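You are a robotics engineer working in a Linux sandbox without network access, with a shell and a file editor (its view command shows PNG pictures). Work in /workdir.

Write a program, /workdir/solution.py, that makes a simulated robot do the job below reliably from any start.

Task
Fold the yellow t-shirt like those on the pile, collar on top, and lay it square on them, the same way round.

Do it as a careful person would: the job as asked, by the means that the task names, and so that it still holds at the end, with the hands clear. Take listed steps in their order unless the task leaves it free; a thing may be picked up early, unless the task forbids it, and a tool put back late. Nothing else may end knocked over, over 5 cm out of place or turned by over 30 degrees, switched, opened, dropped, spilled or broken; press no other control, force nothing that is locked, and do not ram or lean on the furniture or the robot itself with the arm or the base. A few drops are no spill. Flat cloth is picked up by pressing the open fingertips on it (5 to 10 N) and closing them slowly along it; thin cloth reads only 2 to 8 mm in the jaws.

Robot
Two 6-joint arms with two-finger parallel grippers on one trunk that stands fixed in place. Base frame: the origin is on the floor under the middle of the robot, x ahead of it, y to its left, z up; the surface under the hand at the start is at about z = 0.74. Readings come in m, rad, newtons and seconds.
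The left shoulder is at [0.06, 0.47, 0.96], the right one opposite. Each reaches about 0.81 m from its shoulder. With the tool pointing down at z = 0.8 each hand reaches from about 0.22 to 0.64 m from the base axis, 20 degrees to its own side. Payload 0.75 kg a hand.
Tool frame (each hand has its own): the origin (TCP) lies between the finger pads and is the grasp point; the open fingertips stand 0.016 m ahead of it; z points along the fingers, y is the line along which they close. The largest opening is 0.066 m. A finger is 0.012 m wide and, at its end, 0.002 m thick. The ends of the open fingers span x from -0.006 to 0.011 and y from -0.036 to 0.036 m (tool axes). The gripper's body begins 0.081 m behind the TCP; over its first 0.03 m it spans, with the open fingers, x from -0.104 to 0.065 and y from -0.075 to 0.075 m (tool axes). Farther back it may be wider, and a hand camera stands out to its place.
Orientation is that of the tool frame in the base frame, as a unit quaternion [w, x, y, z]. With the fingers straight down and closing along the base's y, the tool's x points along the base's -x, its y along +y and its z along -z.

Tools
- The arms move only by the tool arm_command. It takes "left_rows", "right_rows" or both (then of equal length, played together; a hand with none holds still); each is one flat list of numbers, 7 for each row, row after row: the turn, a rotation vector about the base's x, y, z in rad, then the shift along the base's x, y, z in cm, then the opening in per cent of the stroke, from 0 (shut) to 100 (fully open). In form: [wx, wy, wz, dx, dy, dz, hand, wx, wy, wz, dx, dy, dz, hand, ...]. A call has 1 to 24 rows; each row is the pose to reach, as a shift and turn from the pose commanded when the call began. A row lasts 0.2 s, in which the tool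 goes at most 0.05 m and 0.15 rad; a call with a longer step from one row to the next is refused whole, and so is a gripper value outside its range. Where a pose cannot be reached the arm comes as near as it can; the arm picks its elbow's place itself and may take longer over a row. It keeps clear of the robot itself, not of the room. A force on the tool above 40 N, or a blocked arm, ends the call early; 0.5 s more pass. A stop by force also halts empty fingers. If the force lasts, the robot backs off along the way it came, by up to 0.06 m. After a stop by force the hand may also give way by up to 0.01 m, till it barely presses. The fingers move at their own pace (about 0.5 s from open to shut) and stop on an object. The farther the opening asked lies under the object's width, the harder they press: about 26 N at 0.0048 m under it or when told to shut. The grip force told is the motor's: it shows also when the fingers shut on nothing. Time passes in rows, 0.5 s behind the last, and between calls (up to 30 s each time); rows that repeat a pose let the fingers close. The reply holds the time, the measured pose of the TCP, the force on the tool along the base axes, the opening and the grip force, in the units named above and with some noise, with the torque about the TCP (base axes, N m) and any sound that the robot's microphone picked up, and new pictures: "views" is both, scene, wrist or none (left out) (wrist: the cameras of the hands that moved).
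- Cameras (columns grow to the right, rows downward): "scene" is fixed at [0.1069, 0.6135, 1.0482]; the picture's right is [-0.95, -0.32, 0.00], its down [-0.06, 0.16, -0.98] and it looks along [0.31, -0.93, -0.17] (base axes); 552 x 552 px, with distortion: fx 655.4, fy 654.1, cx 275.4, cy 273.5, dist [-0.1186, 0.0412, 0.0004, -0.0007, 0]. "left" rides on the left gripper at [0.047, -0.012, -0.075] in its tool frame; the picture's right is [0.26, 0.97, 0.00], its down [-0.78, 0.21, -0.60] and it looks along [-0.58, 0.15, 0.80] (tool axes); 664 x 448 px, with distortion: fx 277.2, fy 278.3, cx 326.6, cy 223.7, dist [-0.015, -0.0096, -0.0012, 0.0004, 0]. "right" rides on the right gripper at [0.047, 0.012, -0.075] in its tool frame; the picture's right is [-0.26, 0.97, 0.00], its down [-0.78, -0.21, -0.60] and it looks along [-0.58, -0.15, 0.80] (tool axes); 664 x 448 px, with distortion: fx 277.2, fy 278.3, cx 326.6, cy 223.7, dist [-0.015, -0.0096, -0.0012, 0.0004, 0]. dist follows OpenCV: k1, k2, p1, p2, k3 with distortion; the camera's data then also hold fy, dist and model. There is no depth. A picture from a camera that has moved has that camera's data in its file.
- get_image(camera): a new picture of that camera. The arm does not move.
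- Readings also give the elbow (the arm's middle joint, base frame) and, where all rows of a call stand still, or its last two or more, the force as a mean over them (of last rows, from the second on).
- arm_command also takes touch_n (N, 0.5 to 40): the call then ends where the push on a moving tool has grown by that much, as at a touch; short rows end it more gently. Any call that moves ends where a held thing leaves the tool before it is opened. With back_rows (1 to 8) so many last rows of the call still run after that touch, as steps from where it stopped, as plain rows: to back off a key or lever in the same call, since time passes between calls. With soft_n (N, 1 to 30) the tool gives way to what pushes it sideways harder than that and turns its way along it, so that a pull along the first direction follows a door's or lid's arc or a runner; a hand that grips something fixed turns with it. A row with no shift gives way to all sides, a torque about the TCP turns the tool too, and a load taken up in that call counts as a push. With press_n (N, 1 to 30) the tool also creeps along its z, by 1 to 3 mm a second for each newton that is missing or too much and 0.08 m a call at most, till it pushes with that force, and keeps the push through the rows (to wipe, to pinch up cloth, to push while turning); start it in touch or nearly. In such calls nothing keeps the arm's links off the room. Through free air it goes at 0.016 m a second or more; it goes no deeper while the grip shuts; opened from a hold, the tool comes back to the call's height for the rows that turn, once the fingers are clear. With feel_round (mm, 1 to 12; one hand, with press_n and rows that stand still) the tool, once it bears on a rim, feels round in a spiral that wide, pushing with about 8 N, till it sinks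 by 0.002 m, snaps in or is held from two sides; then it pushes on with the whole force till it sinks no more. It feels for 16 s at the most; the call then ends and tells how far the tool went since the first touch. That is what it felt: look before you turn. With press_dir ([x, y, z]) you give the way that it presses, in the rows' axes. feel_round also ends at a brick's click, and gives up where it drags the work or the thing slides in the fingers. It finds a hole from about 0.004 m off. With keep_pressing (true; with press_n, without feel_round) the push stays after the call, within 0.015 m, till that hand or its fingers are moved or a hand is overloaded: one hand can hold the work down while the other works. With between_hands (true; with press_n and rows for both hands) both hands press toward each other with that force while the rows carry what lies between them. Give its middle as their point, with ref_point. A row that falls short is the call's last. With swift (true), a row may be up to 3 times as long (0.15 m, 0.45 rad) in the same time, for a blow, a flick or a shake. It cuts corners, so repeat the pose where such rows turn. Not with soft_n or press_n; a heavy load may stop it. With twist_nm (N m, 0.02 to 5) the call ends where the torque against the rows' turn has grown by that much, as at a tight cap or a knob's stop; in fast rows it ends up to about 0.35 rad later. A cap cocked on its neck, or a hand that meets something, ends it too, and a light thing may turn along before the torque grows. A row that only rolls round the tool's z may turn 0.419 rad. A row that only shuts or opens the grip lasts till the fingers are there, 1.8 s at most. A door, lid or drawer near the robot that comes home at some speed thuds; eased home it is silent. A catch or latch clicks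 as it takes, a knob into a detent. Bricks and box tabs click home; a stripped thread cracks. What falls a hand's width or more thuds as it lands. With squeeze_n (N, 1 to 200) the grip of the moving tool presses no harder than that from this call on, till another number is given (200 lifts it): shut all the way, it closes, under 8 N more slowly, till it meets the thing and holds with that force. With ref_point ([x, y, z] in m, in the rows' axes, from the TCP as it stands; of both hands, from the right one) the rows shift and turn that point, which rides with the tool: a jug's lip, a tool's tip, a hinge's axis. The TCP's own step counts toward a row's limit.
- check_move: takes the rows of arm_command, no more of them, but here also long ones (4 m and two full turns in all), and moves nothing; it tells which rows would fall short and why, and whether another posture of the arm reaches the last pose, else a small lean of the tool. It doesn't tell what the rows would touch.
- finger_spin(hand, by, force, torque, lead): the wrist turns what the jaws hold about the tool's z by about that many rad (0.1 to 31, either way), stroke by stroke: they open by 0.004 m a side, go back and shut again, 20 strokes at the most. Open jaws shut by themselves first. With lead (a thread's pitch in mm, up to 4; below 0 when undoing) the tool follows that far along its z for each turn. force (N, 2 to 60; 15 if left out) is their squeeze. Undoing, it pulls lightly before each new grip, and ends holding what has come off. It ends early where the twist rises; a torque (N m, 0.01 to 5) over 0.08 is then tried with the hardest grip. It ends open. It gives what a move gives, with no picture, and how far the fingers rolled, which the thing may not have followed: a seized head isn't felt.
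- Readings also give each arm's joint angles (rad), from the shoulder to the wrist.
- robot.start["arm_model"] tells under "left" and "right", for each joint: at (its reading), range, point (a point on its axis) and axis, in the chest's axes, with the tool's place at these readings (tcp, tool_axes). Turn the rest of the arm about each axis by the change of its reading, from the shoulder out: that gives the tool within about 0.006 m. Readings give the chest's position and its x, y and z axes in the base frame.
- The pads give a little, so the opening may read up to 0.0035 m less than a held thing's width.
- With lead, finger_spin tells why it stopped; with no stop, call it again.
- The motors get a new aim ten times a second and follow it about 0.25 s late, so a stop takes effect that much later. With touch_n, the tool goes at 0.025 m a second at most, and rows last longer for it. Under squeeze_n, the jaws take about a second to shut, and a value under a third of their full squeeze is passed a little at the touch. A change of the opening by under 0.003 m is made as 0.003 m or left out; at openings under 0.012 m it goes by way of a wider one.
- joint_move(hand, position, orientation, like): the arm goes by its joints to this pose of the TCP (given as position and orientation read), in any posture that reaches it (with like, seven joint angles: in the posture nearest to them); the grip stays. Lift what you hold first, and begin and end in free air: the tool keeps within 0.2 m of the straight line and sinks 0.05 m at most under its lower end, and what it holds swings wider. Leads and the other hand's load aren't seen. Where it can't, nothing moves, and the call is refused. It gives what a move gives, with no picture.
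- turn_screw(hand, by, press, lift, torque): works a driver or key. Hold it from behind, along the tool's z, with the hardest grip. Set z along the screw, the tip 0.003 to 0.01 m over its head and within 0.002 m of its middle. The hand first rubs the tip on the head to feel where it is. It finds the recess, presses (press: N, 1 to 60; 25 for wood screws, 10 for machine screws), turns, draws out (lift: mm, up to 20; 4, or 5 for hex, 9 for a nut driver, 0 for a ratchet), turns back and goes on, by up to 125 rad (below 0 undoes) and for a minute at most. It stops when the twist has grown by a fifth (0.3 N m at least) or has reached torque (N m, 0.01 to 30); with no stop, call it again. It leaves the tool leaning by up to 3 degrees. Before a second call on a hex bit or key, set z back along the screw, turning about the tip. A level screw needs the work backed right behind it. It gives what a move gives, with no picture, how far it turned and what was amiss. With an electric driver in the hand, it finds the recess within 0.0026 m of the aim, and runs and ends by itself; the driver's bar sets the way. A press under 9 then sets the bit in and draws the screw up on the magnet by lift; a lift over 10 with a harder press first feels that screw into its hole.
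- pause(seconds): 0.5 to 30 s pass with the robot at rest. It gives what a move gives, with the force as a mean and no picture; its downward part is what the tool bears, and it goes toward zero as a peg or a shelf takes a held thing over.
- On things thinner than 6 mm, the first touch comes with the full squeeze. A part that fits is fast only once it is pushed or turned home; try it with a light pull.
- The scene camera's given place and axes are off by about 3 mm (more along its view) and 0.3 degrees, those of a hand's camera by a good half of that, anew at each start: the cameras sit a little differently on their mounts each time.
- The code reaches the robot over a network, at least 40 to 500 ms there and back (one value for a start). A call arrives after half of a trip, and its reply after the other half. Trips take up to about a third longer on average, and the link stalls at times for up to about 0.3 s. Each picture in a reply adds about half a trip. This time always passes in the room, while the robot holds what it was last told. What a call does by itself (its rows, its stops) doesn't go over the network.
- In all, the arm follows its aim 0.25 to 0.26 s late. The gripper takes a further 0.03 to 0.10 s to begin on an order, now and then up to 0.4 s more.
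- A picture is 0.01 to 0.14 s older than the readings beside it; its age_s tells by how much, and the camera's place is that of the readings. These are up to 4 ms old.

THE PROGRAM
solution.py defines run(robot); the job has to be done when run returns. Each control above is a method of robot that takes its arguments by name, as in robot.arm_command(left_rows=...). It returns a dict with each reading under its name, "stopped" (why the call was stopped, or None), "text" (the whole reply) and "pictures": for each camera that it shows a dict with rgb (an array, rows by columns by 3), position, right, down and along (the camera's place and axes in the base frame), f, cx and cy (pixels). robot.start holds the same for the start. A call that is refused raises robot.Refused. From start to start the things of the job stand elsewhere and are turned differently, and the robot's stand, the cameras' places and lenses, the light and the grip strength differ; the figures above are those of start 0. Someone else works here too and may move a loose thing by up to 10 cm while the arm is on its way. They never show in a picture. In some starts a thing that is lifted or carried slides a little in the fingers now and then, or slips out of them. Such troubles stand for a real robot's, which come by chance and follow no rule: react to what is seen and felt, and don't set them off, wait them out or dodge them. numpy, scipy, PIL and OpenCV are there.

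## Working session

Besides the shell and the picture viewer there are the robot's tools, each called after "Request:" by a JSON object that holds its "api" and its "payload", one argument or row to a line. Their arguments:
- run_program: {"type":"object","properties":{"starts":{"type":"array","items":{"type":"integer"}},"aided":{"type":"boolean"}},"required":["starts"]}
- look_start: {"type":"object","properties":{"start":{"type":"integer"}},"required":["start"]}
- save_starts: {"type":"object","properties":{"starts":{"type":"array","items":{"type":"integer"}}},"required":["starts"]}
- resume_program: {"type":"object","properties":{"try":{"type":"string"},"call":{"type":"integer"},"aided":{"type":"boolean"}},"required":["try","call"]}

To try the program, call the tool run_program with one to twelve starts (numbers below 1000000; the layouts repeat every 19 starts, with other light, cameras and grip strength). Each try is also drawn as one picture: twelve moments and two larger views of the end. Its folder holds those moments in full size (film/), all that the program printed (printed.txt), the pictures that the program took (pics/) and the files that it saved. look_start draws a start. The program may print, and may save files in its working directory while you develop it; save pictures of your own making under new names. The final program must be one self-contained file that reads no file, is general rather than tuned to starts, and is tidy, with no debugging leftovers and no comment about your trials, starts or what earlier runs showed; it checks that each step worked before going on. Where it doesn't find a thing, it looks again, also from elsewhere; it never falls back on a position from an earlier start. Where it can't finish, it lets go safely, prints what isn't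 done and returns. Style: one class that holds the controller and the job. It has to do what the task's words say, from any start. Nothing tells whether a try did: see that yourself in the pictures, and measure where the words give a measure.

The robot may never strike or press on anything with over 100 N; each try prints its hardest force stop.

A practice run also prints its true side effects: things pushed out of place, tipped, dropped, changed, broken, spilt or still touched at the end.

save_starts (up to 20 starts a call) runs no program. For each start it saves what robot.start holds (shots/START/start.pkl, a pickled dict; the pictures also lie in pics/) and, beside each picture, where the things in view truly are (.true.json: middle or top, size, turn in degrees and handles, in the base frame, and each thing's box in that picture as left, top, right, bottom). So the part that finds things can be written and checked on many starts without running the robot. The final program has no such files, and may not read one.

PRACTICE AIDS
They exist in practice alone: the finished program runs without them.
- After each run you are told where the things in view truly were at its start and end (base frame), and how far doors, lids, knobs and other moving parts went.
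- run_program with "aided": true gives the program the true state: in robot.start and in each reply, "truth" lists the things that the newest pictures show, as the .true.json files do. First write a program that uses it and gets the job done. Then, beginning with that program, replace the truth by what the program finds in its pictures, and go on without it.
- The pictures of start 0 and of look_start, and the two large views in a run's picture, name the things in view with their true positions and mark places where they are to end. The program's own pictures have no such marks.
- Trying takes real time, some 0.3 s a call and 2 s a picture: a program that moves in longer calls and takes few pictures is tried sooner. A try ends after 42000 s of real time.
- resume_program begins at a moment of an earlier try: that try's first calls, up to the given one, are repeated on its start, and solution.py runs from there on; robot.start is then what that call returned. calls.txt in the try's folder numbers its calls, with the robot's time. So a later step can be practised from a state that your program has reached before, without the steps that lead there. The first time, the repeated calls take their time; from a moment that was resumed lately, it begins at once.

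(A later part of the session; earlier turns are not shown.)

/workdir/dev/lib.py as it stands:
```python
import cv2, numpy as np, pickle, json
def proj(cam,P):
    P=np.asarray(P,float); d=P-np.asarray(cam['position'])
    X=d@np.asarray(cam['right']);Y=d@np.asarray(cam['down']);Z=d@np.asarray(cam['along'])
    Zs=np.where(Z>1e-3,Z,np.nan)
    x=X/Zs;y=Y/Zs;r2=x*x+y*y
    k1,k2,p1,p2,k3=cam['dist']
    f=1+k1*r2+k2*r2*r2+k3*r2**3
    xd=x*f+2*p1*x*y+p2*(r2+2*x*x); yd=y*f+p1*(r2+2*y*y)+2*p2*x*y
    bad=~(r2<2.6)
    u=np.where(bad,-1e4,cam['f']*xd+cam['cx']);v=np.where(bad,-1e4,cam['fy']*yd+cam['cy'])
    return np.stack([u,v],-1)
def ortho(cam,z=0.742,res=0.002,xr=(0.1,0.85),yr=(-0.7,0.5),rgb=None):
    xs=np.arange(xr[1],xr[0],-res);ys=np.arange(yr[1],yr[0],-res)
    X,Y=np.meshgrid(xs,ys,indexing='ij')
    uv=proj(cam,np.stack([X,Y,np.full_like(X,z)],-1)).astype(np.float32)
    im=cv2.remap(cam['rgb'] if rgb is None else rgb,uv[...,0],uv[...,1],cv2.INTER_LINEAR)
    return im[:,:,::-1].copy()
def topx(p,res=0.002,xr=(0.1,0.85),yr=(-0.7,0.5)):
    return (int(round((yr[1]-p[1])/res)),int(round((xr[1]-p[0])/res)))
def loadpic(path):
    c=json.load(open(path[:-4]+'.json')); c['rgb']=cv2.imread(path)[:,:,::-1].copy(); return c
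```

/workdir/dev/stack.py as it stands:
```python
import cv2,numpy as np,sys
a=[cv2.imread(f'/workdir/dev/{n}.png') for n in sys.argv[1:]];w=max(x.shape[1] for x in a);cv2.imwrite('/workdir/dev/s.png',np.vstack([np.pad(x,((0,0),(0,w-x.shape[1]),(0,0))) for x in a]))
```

```bash
cd /workdir; for s in 0 1 4 5 6 7 9 12 13 14 15 16; do echo "== $s"; grep "^packet\|^flip\|^spun\|^pinch[4-9]\|TROUB\|^lay3" runs/014_start$s/notes.txt | cut -c1-100 | tr '\n' '|'; echo; done; OMP_NUM_THREADS=1 python3 dev/cal_view.py '014_*' 300 end:right:pile:.055 /6
```

```text
== 0
packet t=114 [0.361,-0.007,0.074,0.21] widths [0.174,0.184,0.189,0.189]|pinch4 t=133 [0.0078]|
== 1
packet t=109 [0.35,-0.005,0.894,0.215] widths [0.186,0.195,0.201,0.201]|pinch4 t=123 [0.0065,0.0065]|flip1 t=127 [0.006,0.006]|flip2 t=132 |flipped t=140 [0.323,-0.018,4.579,0.226] widths [0.197,0.213,0.207,0.195]|spun t=161 [0.3,-0.179,33.227,0.226] widths [0.197,0.206,0.215,0.211]|pinch5 t=173 [0.0065]|lay3 t=183 [0.0049]|
== 4
pinch4 t=100 [0.0055]|packet t=117 [0.351,-0.03,4.604,0.207] widths [0.175,0.182,0.187,0.19]|pinch5 t=130 [0.0087,0.0081]|flip1 t=134 [0.008,0.007]|flip2 t=139 |flipped t=146 [0.331,-0.024,2.503,0.223] widths [0.192,0.196,0.189,0.177]|spun t=167 [0.285,-0.125,6.138,0.218] widths [0.171,0.186,0.197,0.205]|pinch6 t=179 [0.0035]|lay3 t=188 [0.0035]|
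== 5
packet t=112 [0.354,-0.02,3.971,0.209] widths [0.188,0.196,0.203,0.203]|pinch4 t=126 [0.0073,0.008]|flip1 t=130 [0.007,0.008]|flip2 t=135 |flipped t=143 [0.34,-0.038,10.318,0.226] widths [0.205,0.216,0.208,0.199]|spun t=166 [0.285,-0.105,-6.427,0.223] widths [0.199,0.209,0.216,0.217]|pinch5 t=178 [0.007]|lay3 t=188 [0.0067]|
== 6
packet t=108 [0.353,-0.026,5.637,0.214] widths [0.184,0.187,0.188,0.186]|pinch4 t=121 [0.0072,0.0064]|flip1 t=125 [0.007,0.005]|flip2 t=130 |flipped t=137 [0.324,-0.041,11.095,0.233] widths [0.202,0.212,0.204,0.191]|spun t=159 [0.284,-0.135,8.48,0.223] widths [0.191,0.208,0.221,0.219]|pinch5 t=171 [0.0072]|lay3 t=179 [0.0026]|
== 7
packet t=91 [0.353,-0.007,2.686,0.211] widths [0.175,0.181,0.184,0.187]|pinch4 t=101 [0.0084]|lay3 t=108 [0.0073]|
== 9
packet t=95 [0.345,0.002,-0.469,0.211] widths [0.184,0.193,0.198,0.191]|spun t=109 [0.267,-0.218,12.207,0.21] widths [0.188,0.196,0.199,0.199]|pinch4 t=120 [0.0056]|lay3 t=127 [0.0025]|
== 12
packet t=110 [0.364,-0.015,1.975,0.208] widths [0.183,0.185,0.188,0.188]|spun t=126 [0.305,-0.185,-3.25,0.211] widths [0.18,0.185,0.188,0.189]|pinch4 t=138 [0.0049]|lay3 t=148 [0.0049]|
== 13
packet t=100 [0.353,-0.011,0.518,0.213] widths [0.185,0.187,0.19,0.191]|pinch4 t=117 [0.007]|
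== 14
packet t=109 [0.343,-0.017,5.398,0.22] widths [0.202,0.208,0.2,0.191]|spun t=125 [0.207,-0.224,15.501,0.227] widths [0.2,0.209,0.199,0.189]|pinch4 t=138 [0.0072]|lay3 t=148 [0.0032]|
== 15
pinch4 t=89 [0.0]|pinch5 t=96 [0.0042]|packet t=111 [0.355,-0.024,1.112,0.218] widths [0.181,0.189,0.196,0.197]|spun t=125 [0.285,-0.198,-4.031,0.222] widths [0.187,0.194,0.199,0.195]|pinch6 t=135 [0.0086]|lay3 t=143 [0.0078]|
== 16
packet t=104 [0.352,-0.031,6.762,0.21] widths [0.175,0.179,0.181,0.179]|pinch4 t=115 [0.0021]|lay3 t=124 [0.0021]|
```

View /workdir/dev/s.png

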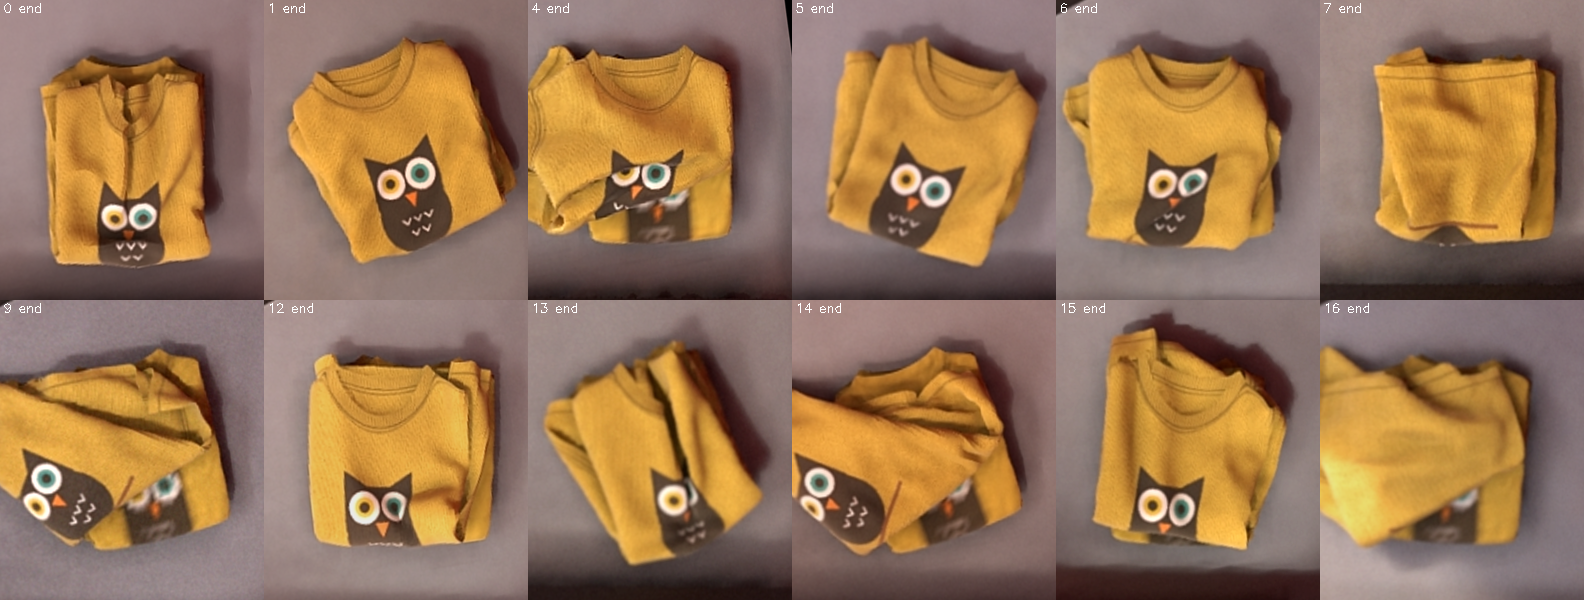

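```bash
cd /workdir && export OMP_NUM_THREADS=1; python3 dev/cal_view.py '014_*' 260 packet:left:.32,.62,-.145,.115:.02 /6; cp dev/s.png dev/s1.png; python3 dev/cal_view.py '014_start1,014_start4,014_start5,014_start6' 210 flipped:left:.28,.6,-.17,.13:.02 spun:left:.24,.56,-.27,.03:.02 /4; cp dev/s.png dev/s2.png;  python3 dev/cal_view.py '014_start9,014_start12,014_start14,014_start15' 230 spun:left:.18,.58,-.55,-.05:.02 /4; cp dev/s.png dev/s3.png; python3 dev/stack.py s1 s2 s3
```

```text
(no output)
```

View /workdir/dev/s.png

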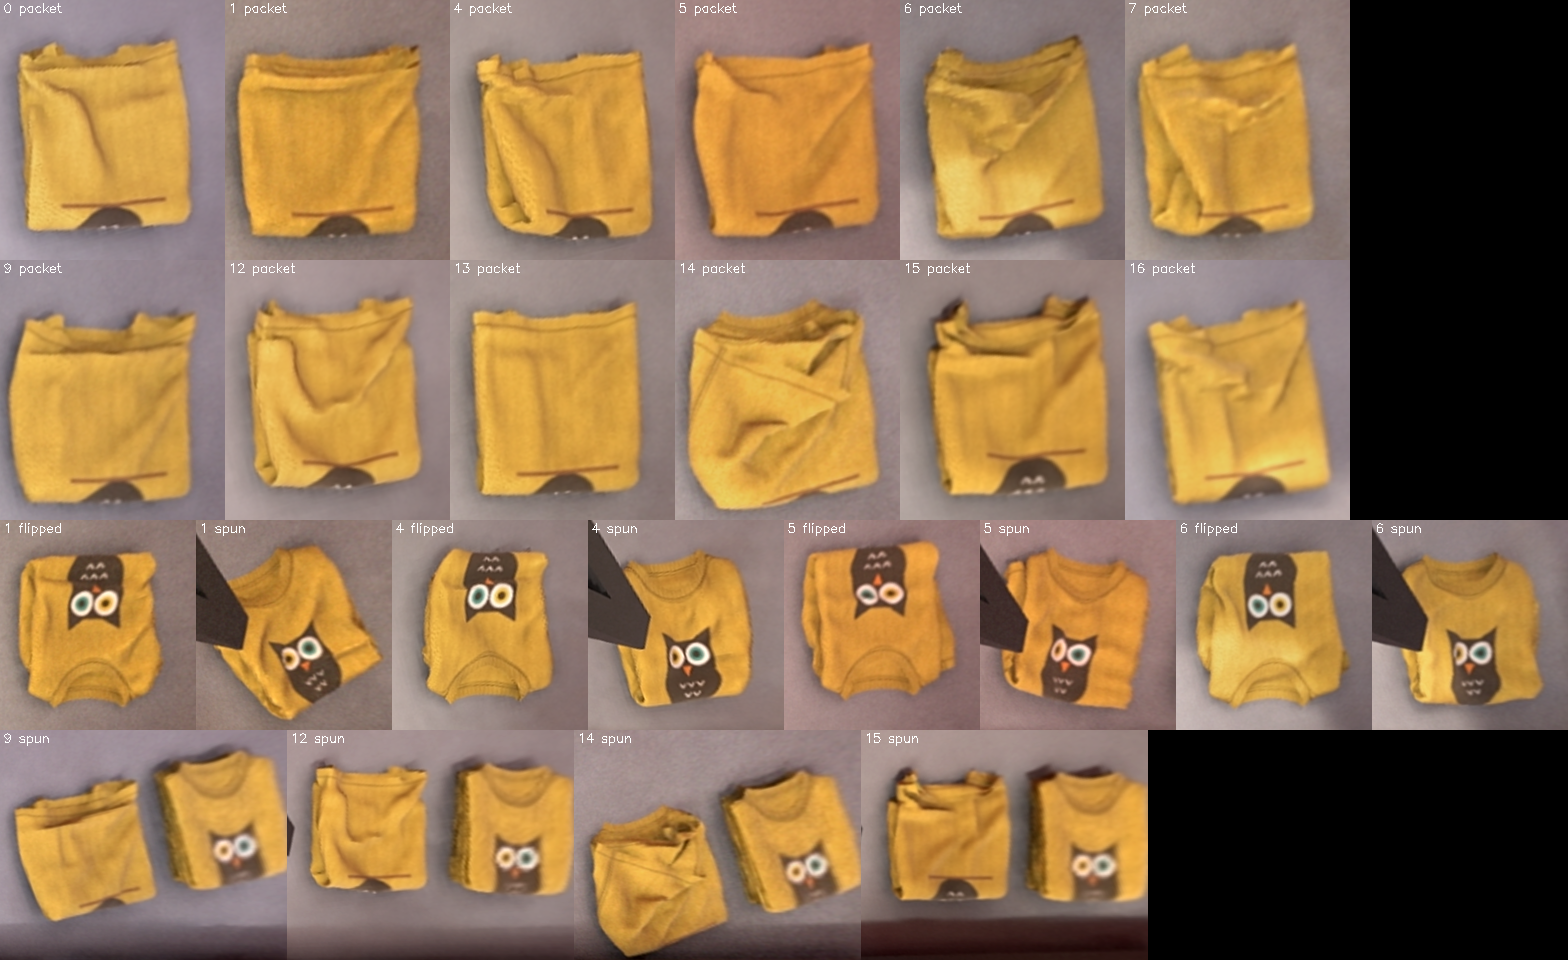

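```bash
cd /workdir && export OMP_NUM_THREADS=1; python3 dev/cal_view.py '014_start1,014_start4,014_start6,014_start7,014_start12,014_start14' 300 hem:scene:p60,130,500,480 down3:scene:p60,230,500,480 /2; cp dev/s.png dev/s1.png; python3 dev/cal_view.py '014_*' 310 side2:left:.23,.73,-.125,.115 /12;  cp dev/s.png dev/s2.png; python3 dev/stack.py s1 s2; for s in 0 1 4 5 6 7 9 12 13 14 15 16; do echo -n "$s: "; grep "^pinch[34] .*,\|^hem\|^side2" runs/014_start$s/notes.txt | cut -c1-100 | sed 's/t=[0-9]* //' | tr '\n' '|'; echo; done
```

```text
0: side2 [0.267,-0.014,1.887,0.422] widths [0.18,0.172,0.173,0.17,0.168,0.169,0.182]|pinch3 [0.0033,0.0041]|hem [0.301,-0.0] [0.003,0.004]|
1: side2 [0.258,-0.001,0.436,0.428] widths [0.186,0.181,0.179,0.179,0.176,0.179,0.181]|pinch3 [0.0036,0.0049]|hem [0.304,-0.007] [0.003,0.005]|pinch4 [0.0065,0.0065]|
4: side2 [0.257,-0.015,2.196,0.428] widths [0.183,0.186,0.181,0.177,0.175,0.175,0.178]|pinch3 [0.0,0.0046]|hem [0.297,-0.008] [0.003,0.005]|
5: side2 [0.261,-0.011,2.05,0.424] widths [0.181,0.182,0.185,0.182,0.177,0.177,0.18]|pinch3 [0.0027,0.005]|hem [0.299,-0.012] [0.003,0.005]|pinch4 [0.0073,0.008]|
6: side2 [0.264,-0.024,4.234,0.427] widths [0.188,0.176,0.177,0.175,0.173,0.175,0.177]|pinch3 [0.0035,0.0052]|hem [0.303,-0.001] [0.003,0.005]|pinch4 [0.0072,0.0064]|
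7: side2 [0.265,-0.024,4.379,0.427] widths [0.172,0.172,0.171,0.17,0.171,0.177,0.181]|pinch3 [0.0053,0.0032]|hem [0.301,0.006] [0.003,0.003]|
9: side2 [0.256,-0.002,0.648,0.426] widths [0.185,0.177,0.179,0.176,0.172,0.174,0.174]|pinch3 [0.0065,0.0031]|hem [0.295,-0.005] [0.003,0.003]|
12: side2 [0.262,-0.016,2.043,0.427] widths [0.176,0.172,0.171,0.171,0.172,0.175,0.178]|pinch3 [0.0062,0.0065]|hem [0.303,-0.001] [0.005,0.005]|
13: side2 [0.263,-0.01,1.576,0.422] widths [0.179,0.175,0.173,0.172,0.172,0.176,0.183]|pinch3 [0.0031,0.005]|hem [0.302,-0.005] [0.003,0.004]|
14: side2 [0.258,-0.023,4.565,0.426] widths [0.167,0.172,0.174,0.171,0.164,0.171,0.172]|pinch3 [0.0016,0.0016]|hem [0.31,-0.004] [0.002,0.002]|
15: side2 [0.259,-0.007,0.412,0.429] widths [0.184,0.184,0.179,0.177,0.177,0.183,0.184]|pinch3 [0.0,0.0082]|hem [0.296,-0.011] [0.002,0.008]|
16: side2 [0.266,-0.033,5.231,0.423] widths [0.178,0.173,0.167,0.167,0.166,0.167,0.171]|pinch3 [0.0044,0.0049]|hem [0.287,-0.001] [0.004,0.004]|
```

View /workdir/dev/s.png

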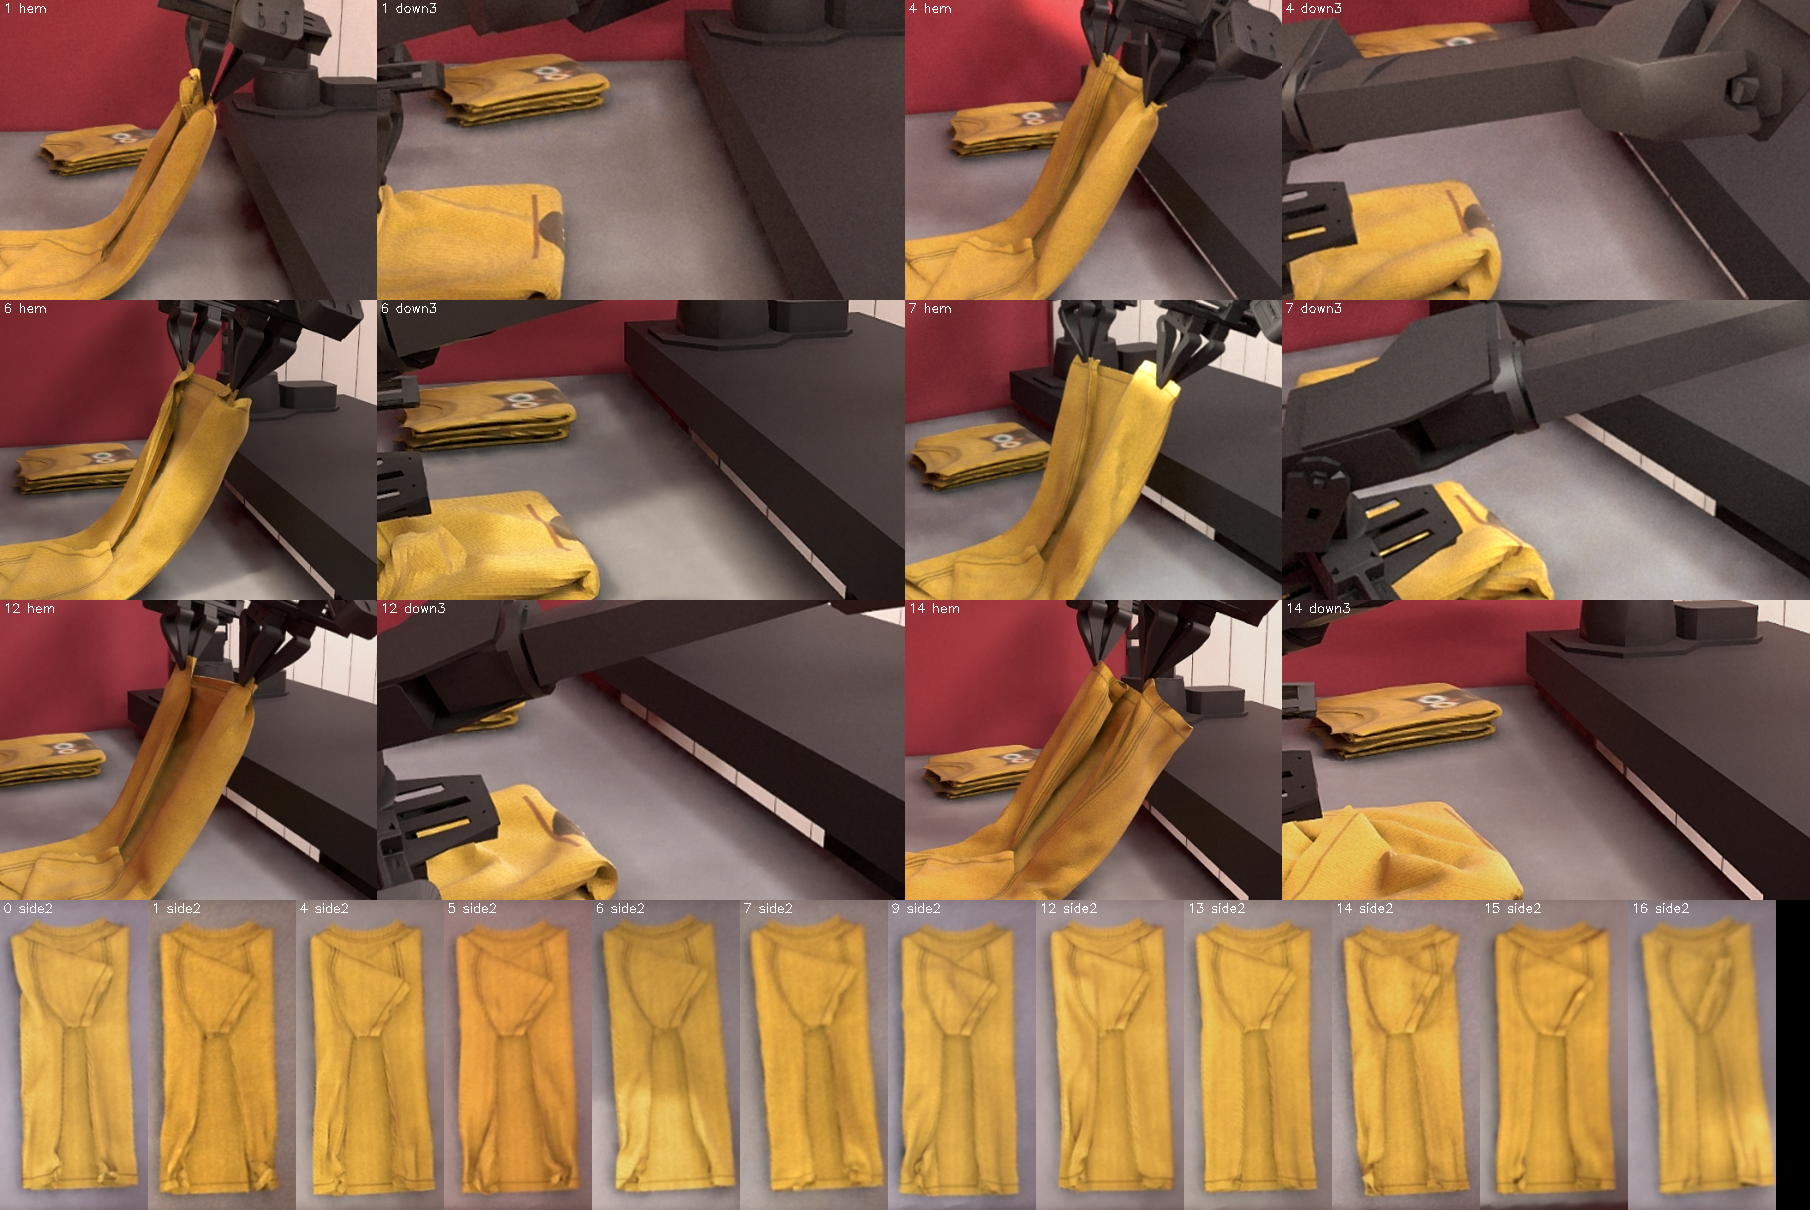

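```bash
cd /workdir && export OMP_NUM_THREADS=1; python3 dev/cal_view.py '014_start1,014_start4,014_start6,014_start12,014_start13,014_start7' 300 hem:left:p130,120,530,448 hem:right:p130,120,530,448 /2; grep -B12 "== pinch3" runs/014_start6/trace.txt | cut -c1-150;  grep -B12 "== pinch3" runs/014_start13/trace.txt | cut -c1-150
```

```text
   l tip=[0.266 0.057 0.069] aim-p=[-4. -3. -6.] dR=[-3. -0. -0.] F=[-3.4, 5.2, 2.0] w=0.042
   r tip=[ 0.266 -0.099  0.078] aim-p=[  2.   1. -15.] dR=[1. 1. 1.] F=[-2.6, -4.0, 1.7] w=0.0409
t=86.7 real=2520 rows=2 {} stop=None
   l tip=[0.264 0.049 0.024] aim-p=[0. 0. 0.] dR=[0. 0. 0.] F=[1.4, -2.0, 3.4] w=0.042
   r tip=[ 0.269 -0.093  0.019] aim-p=[0. 0. 0.] dR=[0. 0. 0.] F=[0.1, 1.2, 3.1] w=0.0409
   TEXT ["left hand out of reach, approached as far as the arm can: row 2 (row 2: the arm would meet the robot's body; short by 0.005 m and 0.0 rad)"]
t=88.8 real=2673 rows=6 {'press_n': 7, 'press_dir': [0, 0, -1]} stop=None
   l tip=[0.263 0.049 0.004] aim-p=[ 1.  0. -5.] dR=[0. 0. 0.] F=[0.6, 0.0, 3.9] w=0.042
   r tip=[ 0.269 -0.093  0.004] aim-p=[ 0.  0. -5.] dR=[-0. -0. -0.] F=[-3.0, -8.0, 15.9] w=0.0415
t=91.3 real=2808 rows=8 {'press_n': 7, 'press_dir': [0, 0, -1]} stop=None
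   l tip=[0.277 0.047 0.001] aim-p=[ 8.  3. -5.] dR=[1. 0. 1.] F=[-4.5, 4.4, 6.7] w=0.0035
   r tip=[ 0.286 -0.089  0.004] aim-p=[ 4. -2. -5.] dR=[-0.  0. -1.] F=[-5.1, -3.8, 8.6] w=0.0052
== pinch3 t=91 [0.0035,0.0052]
   l tip=[0.264 0.065 0.07 ] aim-p=[-4. -2. -8.] dR=[-3.  0. -0.] F=[-2.7, 6.0, 2.1] w=0.0407
   r tip=[ 0.265 -0.084  0.077] aim-p=[ -2.   3. -14.] dR=[1. 1. 1.] F=[-3.2, -5.7, 2.3] w=0.041
t=80.7 real=2413 rows=2 {} stop=None
   l tip=[0.262 0.056 0.028] aim-p=[0. 0. 0.] dR=[0. 0. 0.] F=[0.7, -2.1, 4.2] w=0.0407
   r tip=[ 0.264 -0.076  0.018] aim-p=[0. 0. 0.] dR=[0. 0. 0.] F=[0.2, 1.9, 2.6] w=0.041
   TEXT ["left hand out of reach, approached as far as the arm can: row 2 (row 2: the arm would meet the robot's body; short by 0.007 m and 0.0 rad)"]
t=82.6 real=2459 rows=6 {'press_n': 7, 'press_dir': [0, 0, -1]} stop=None
   l tip=[0.262 0.058 0.008] aim-p=[ 0. -1. -5.] dR=[-0. -0. -0.] F=[1.3, -1.9, 3.9] w=0.0407
   r tip=[ 0.264 -0.076  0.003] aim-p=[-0.  0. -5.] dR=[-0.  0. -0.] F=[-2.5, -5.0, 15.2] w=0.0412
t=84.9 real=2598 rows=8 {'press_n': 7, 'press_dir': [0, 0, -1]} stop=None
   l tip=[0.276 0.055 0.001] aim-p=[ 6.  2. -5.] dR=[ 1. -0.  1.] F=[-5.9, 6.5, 9.6] w=0.0031
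   r tip=[ 0.28  -0.073  0.002] aim-p=[ 4. -2. -5.] dR=[-1.  0. -0.] F=[-5.1, -4.3, 10.3] w=0.005
== pinch3 t=85 [0.0031,0.005]
```

View /workdir/dev/s.png

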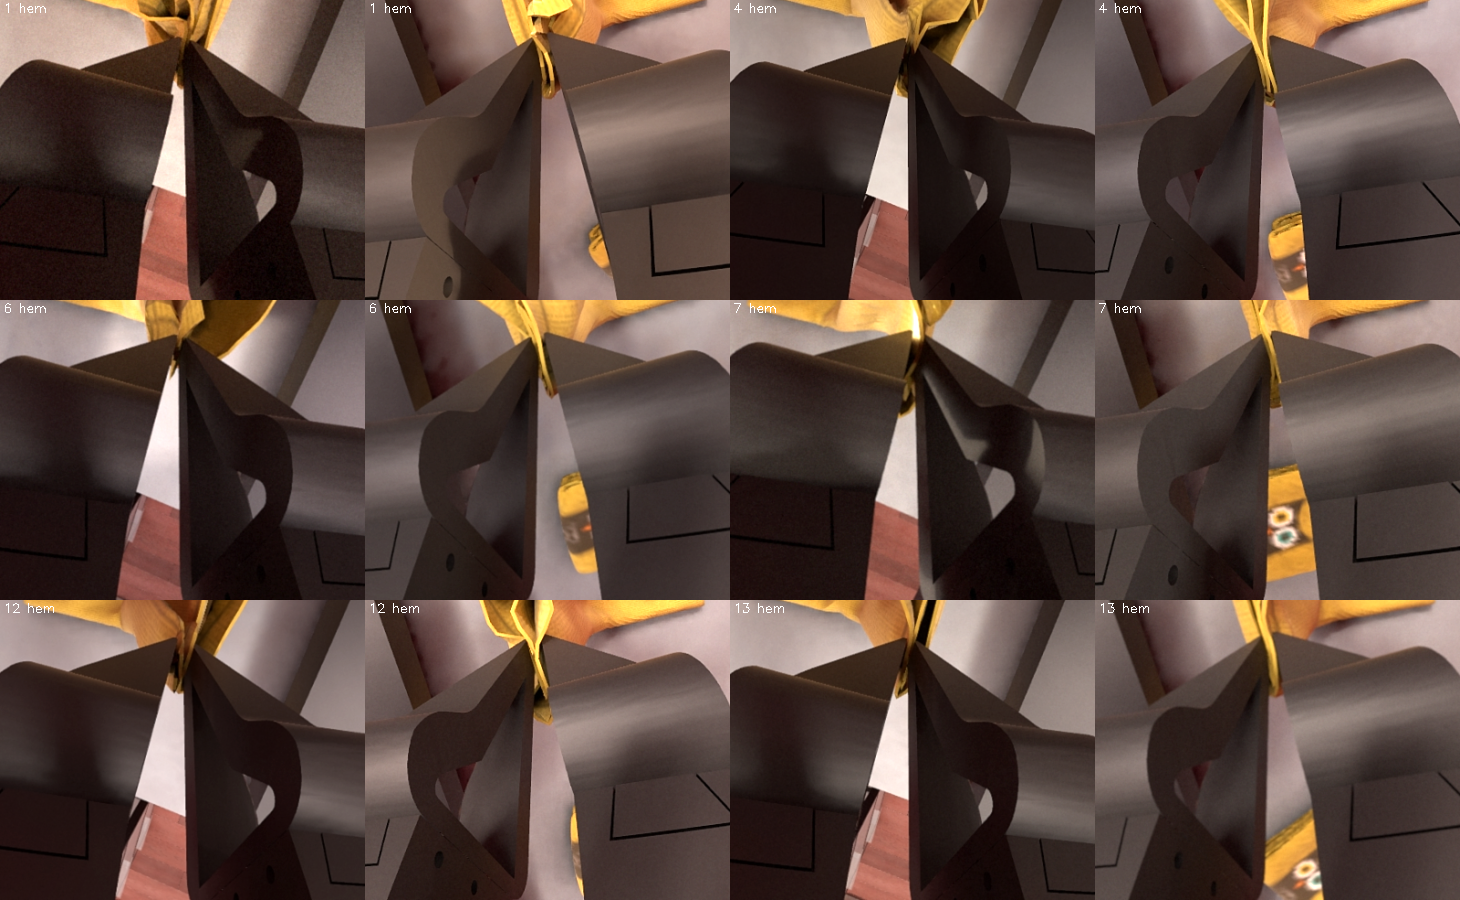

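```bash
cd /workdir && export OMP_NUM_THREADS=1; python3 dev/cal_view.py '014_start9,014_start12,014_start15' 250 lay1:left:p180,100,500,340 lay2:left:p180,100,500,340 lay3:left:p180,100,500,340 lay2:scene:p100,130,420,370 end:scene:p120,180,360,360; cp dev/s.png dev/s1.png; python3 dev/cal_view.py '014_start12,014_start15,014_start7,014_start1' 420 end:right:pile:.055 /4; cp dev/s.png dev/s2.png; python3 dev/stack.py s1 s2
```

```text
(no output)
```

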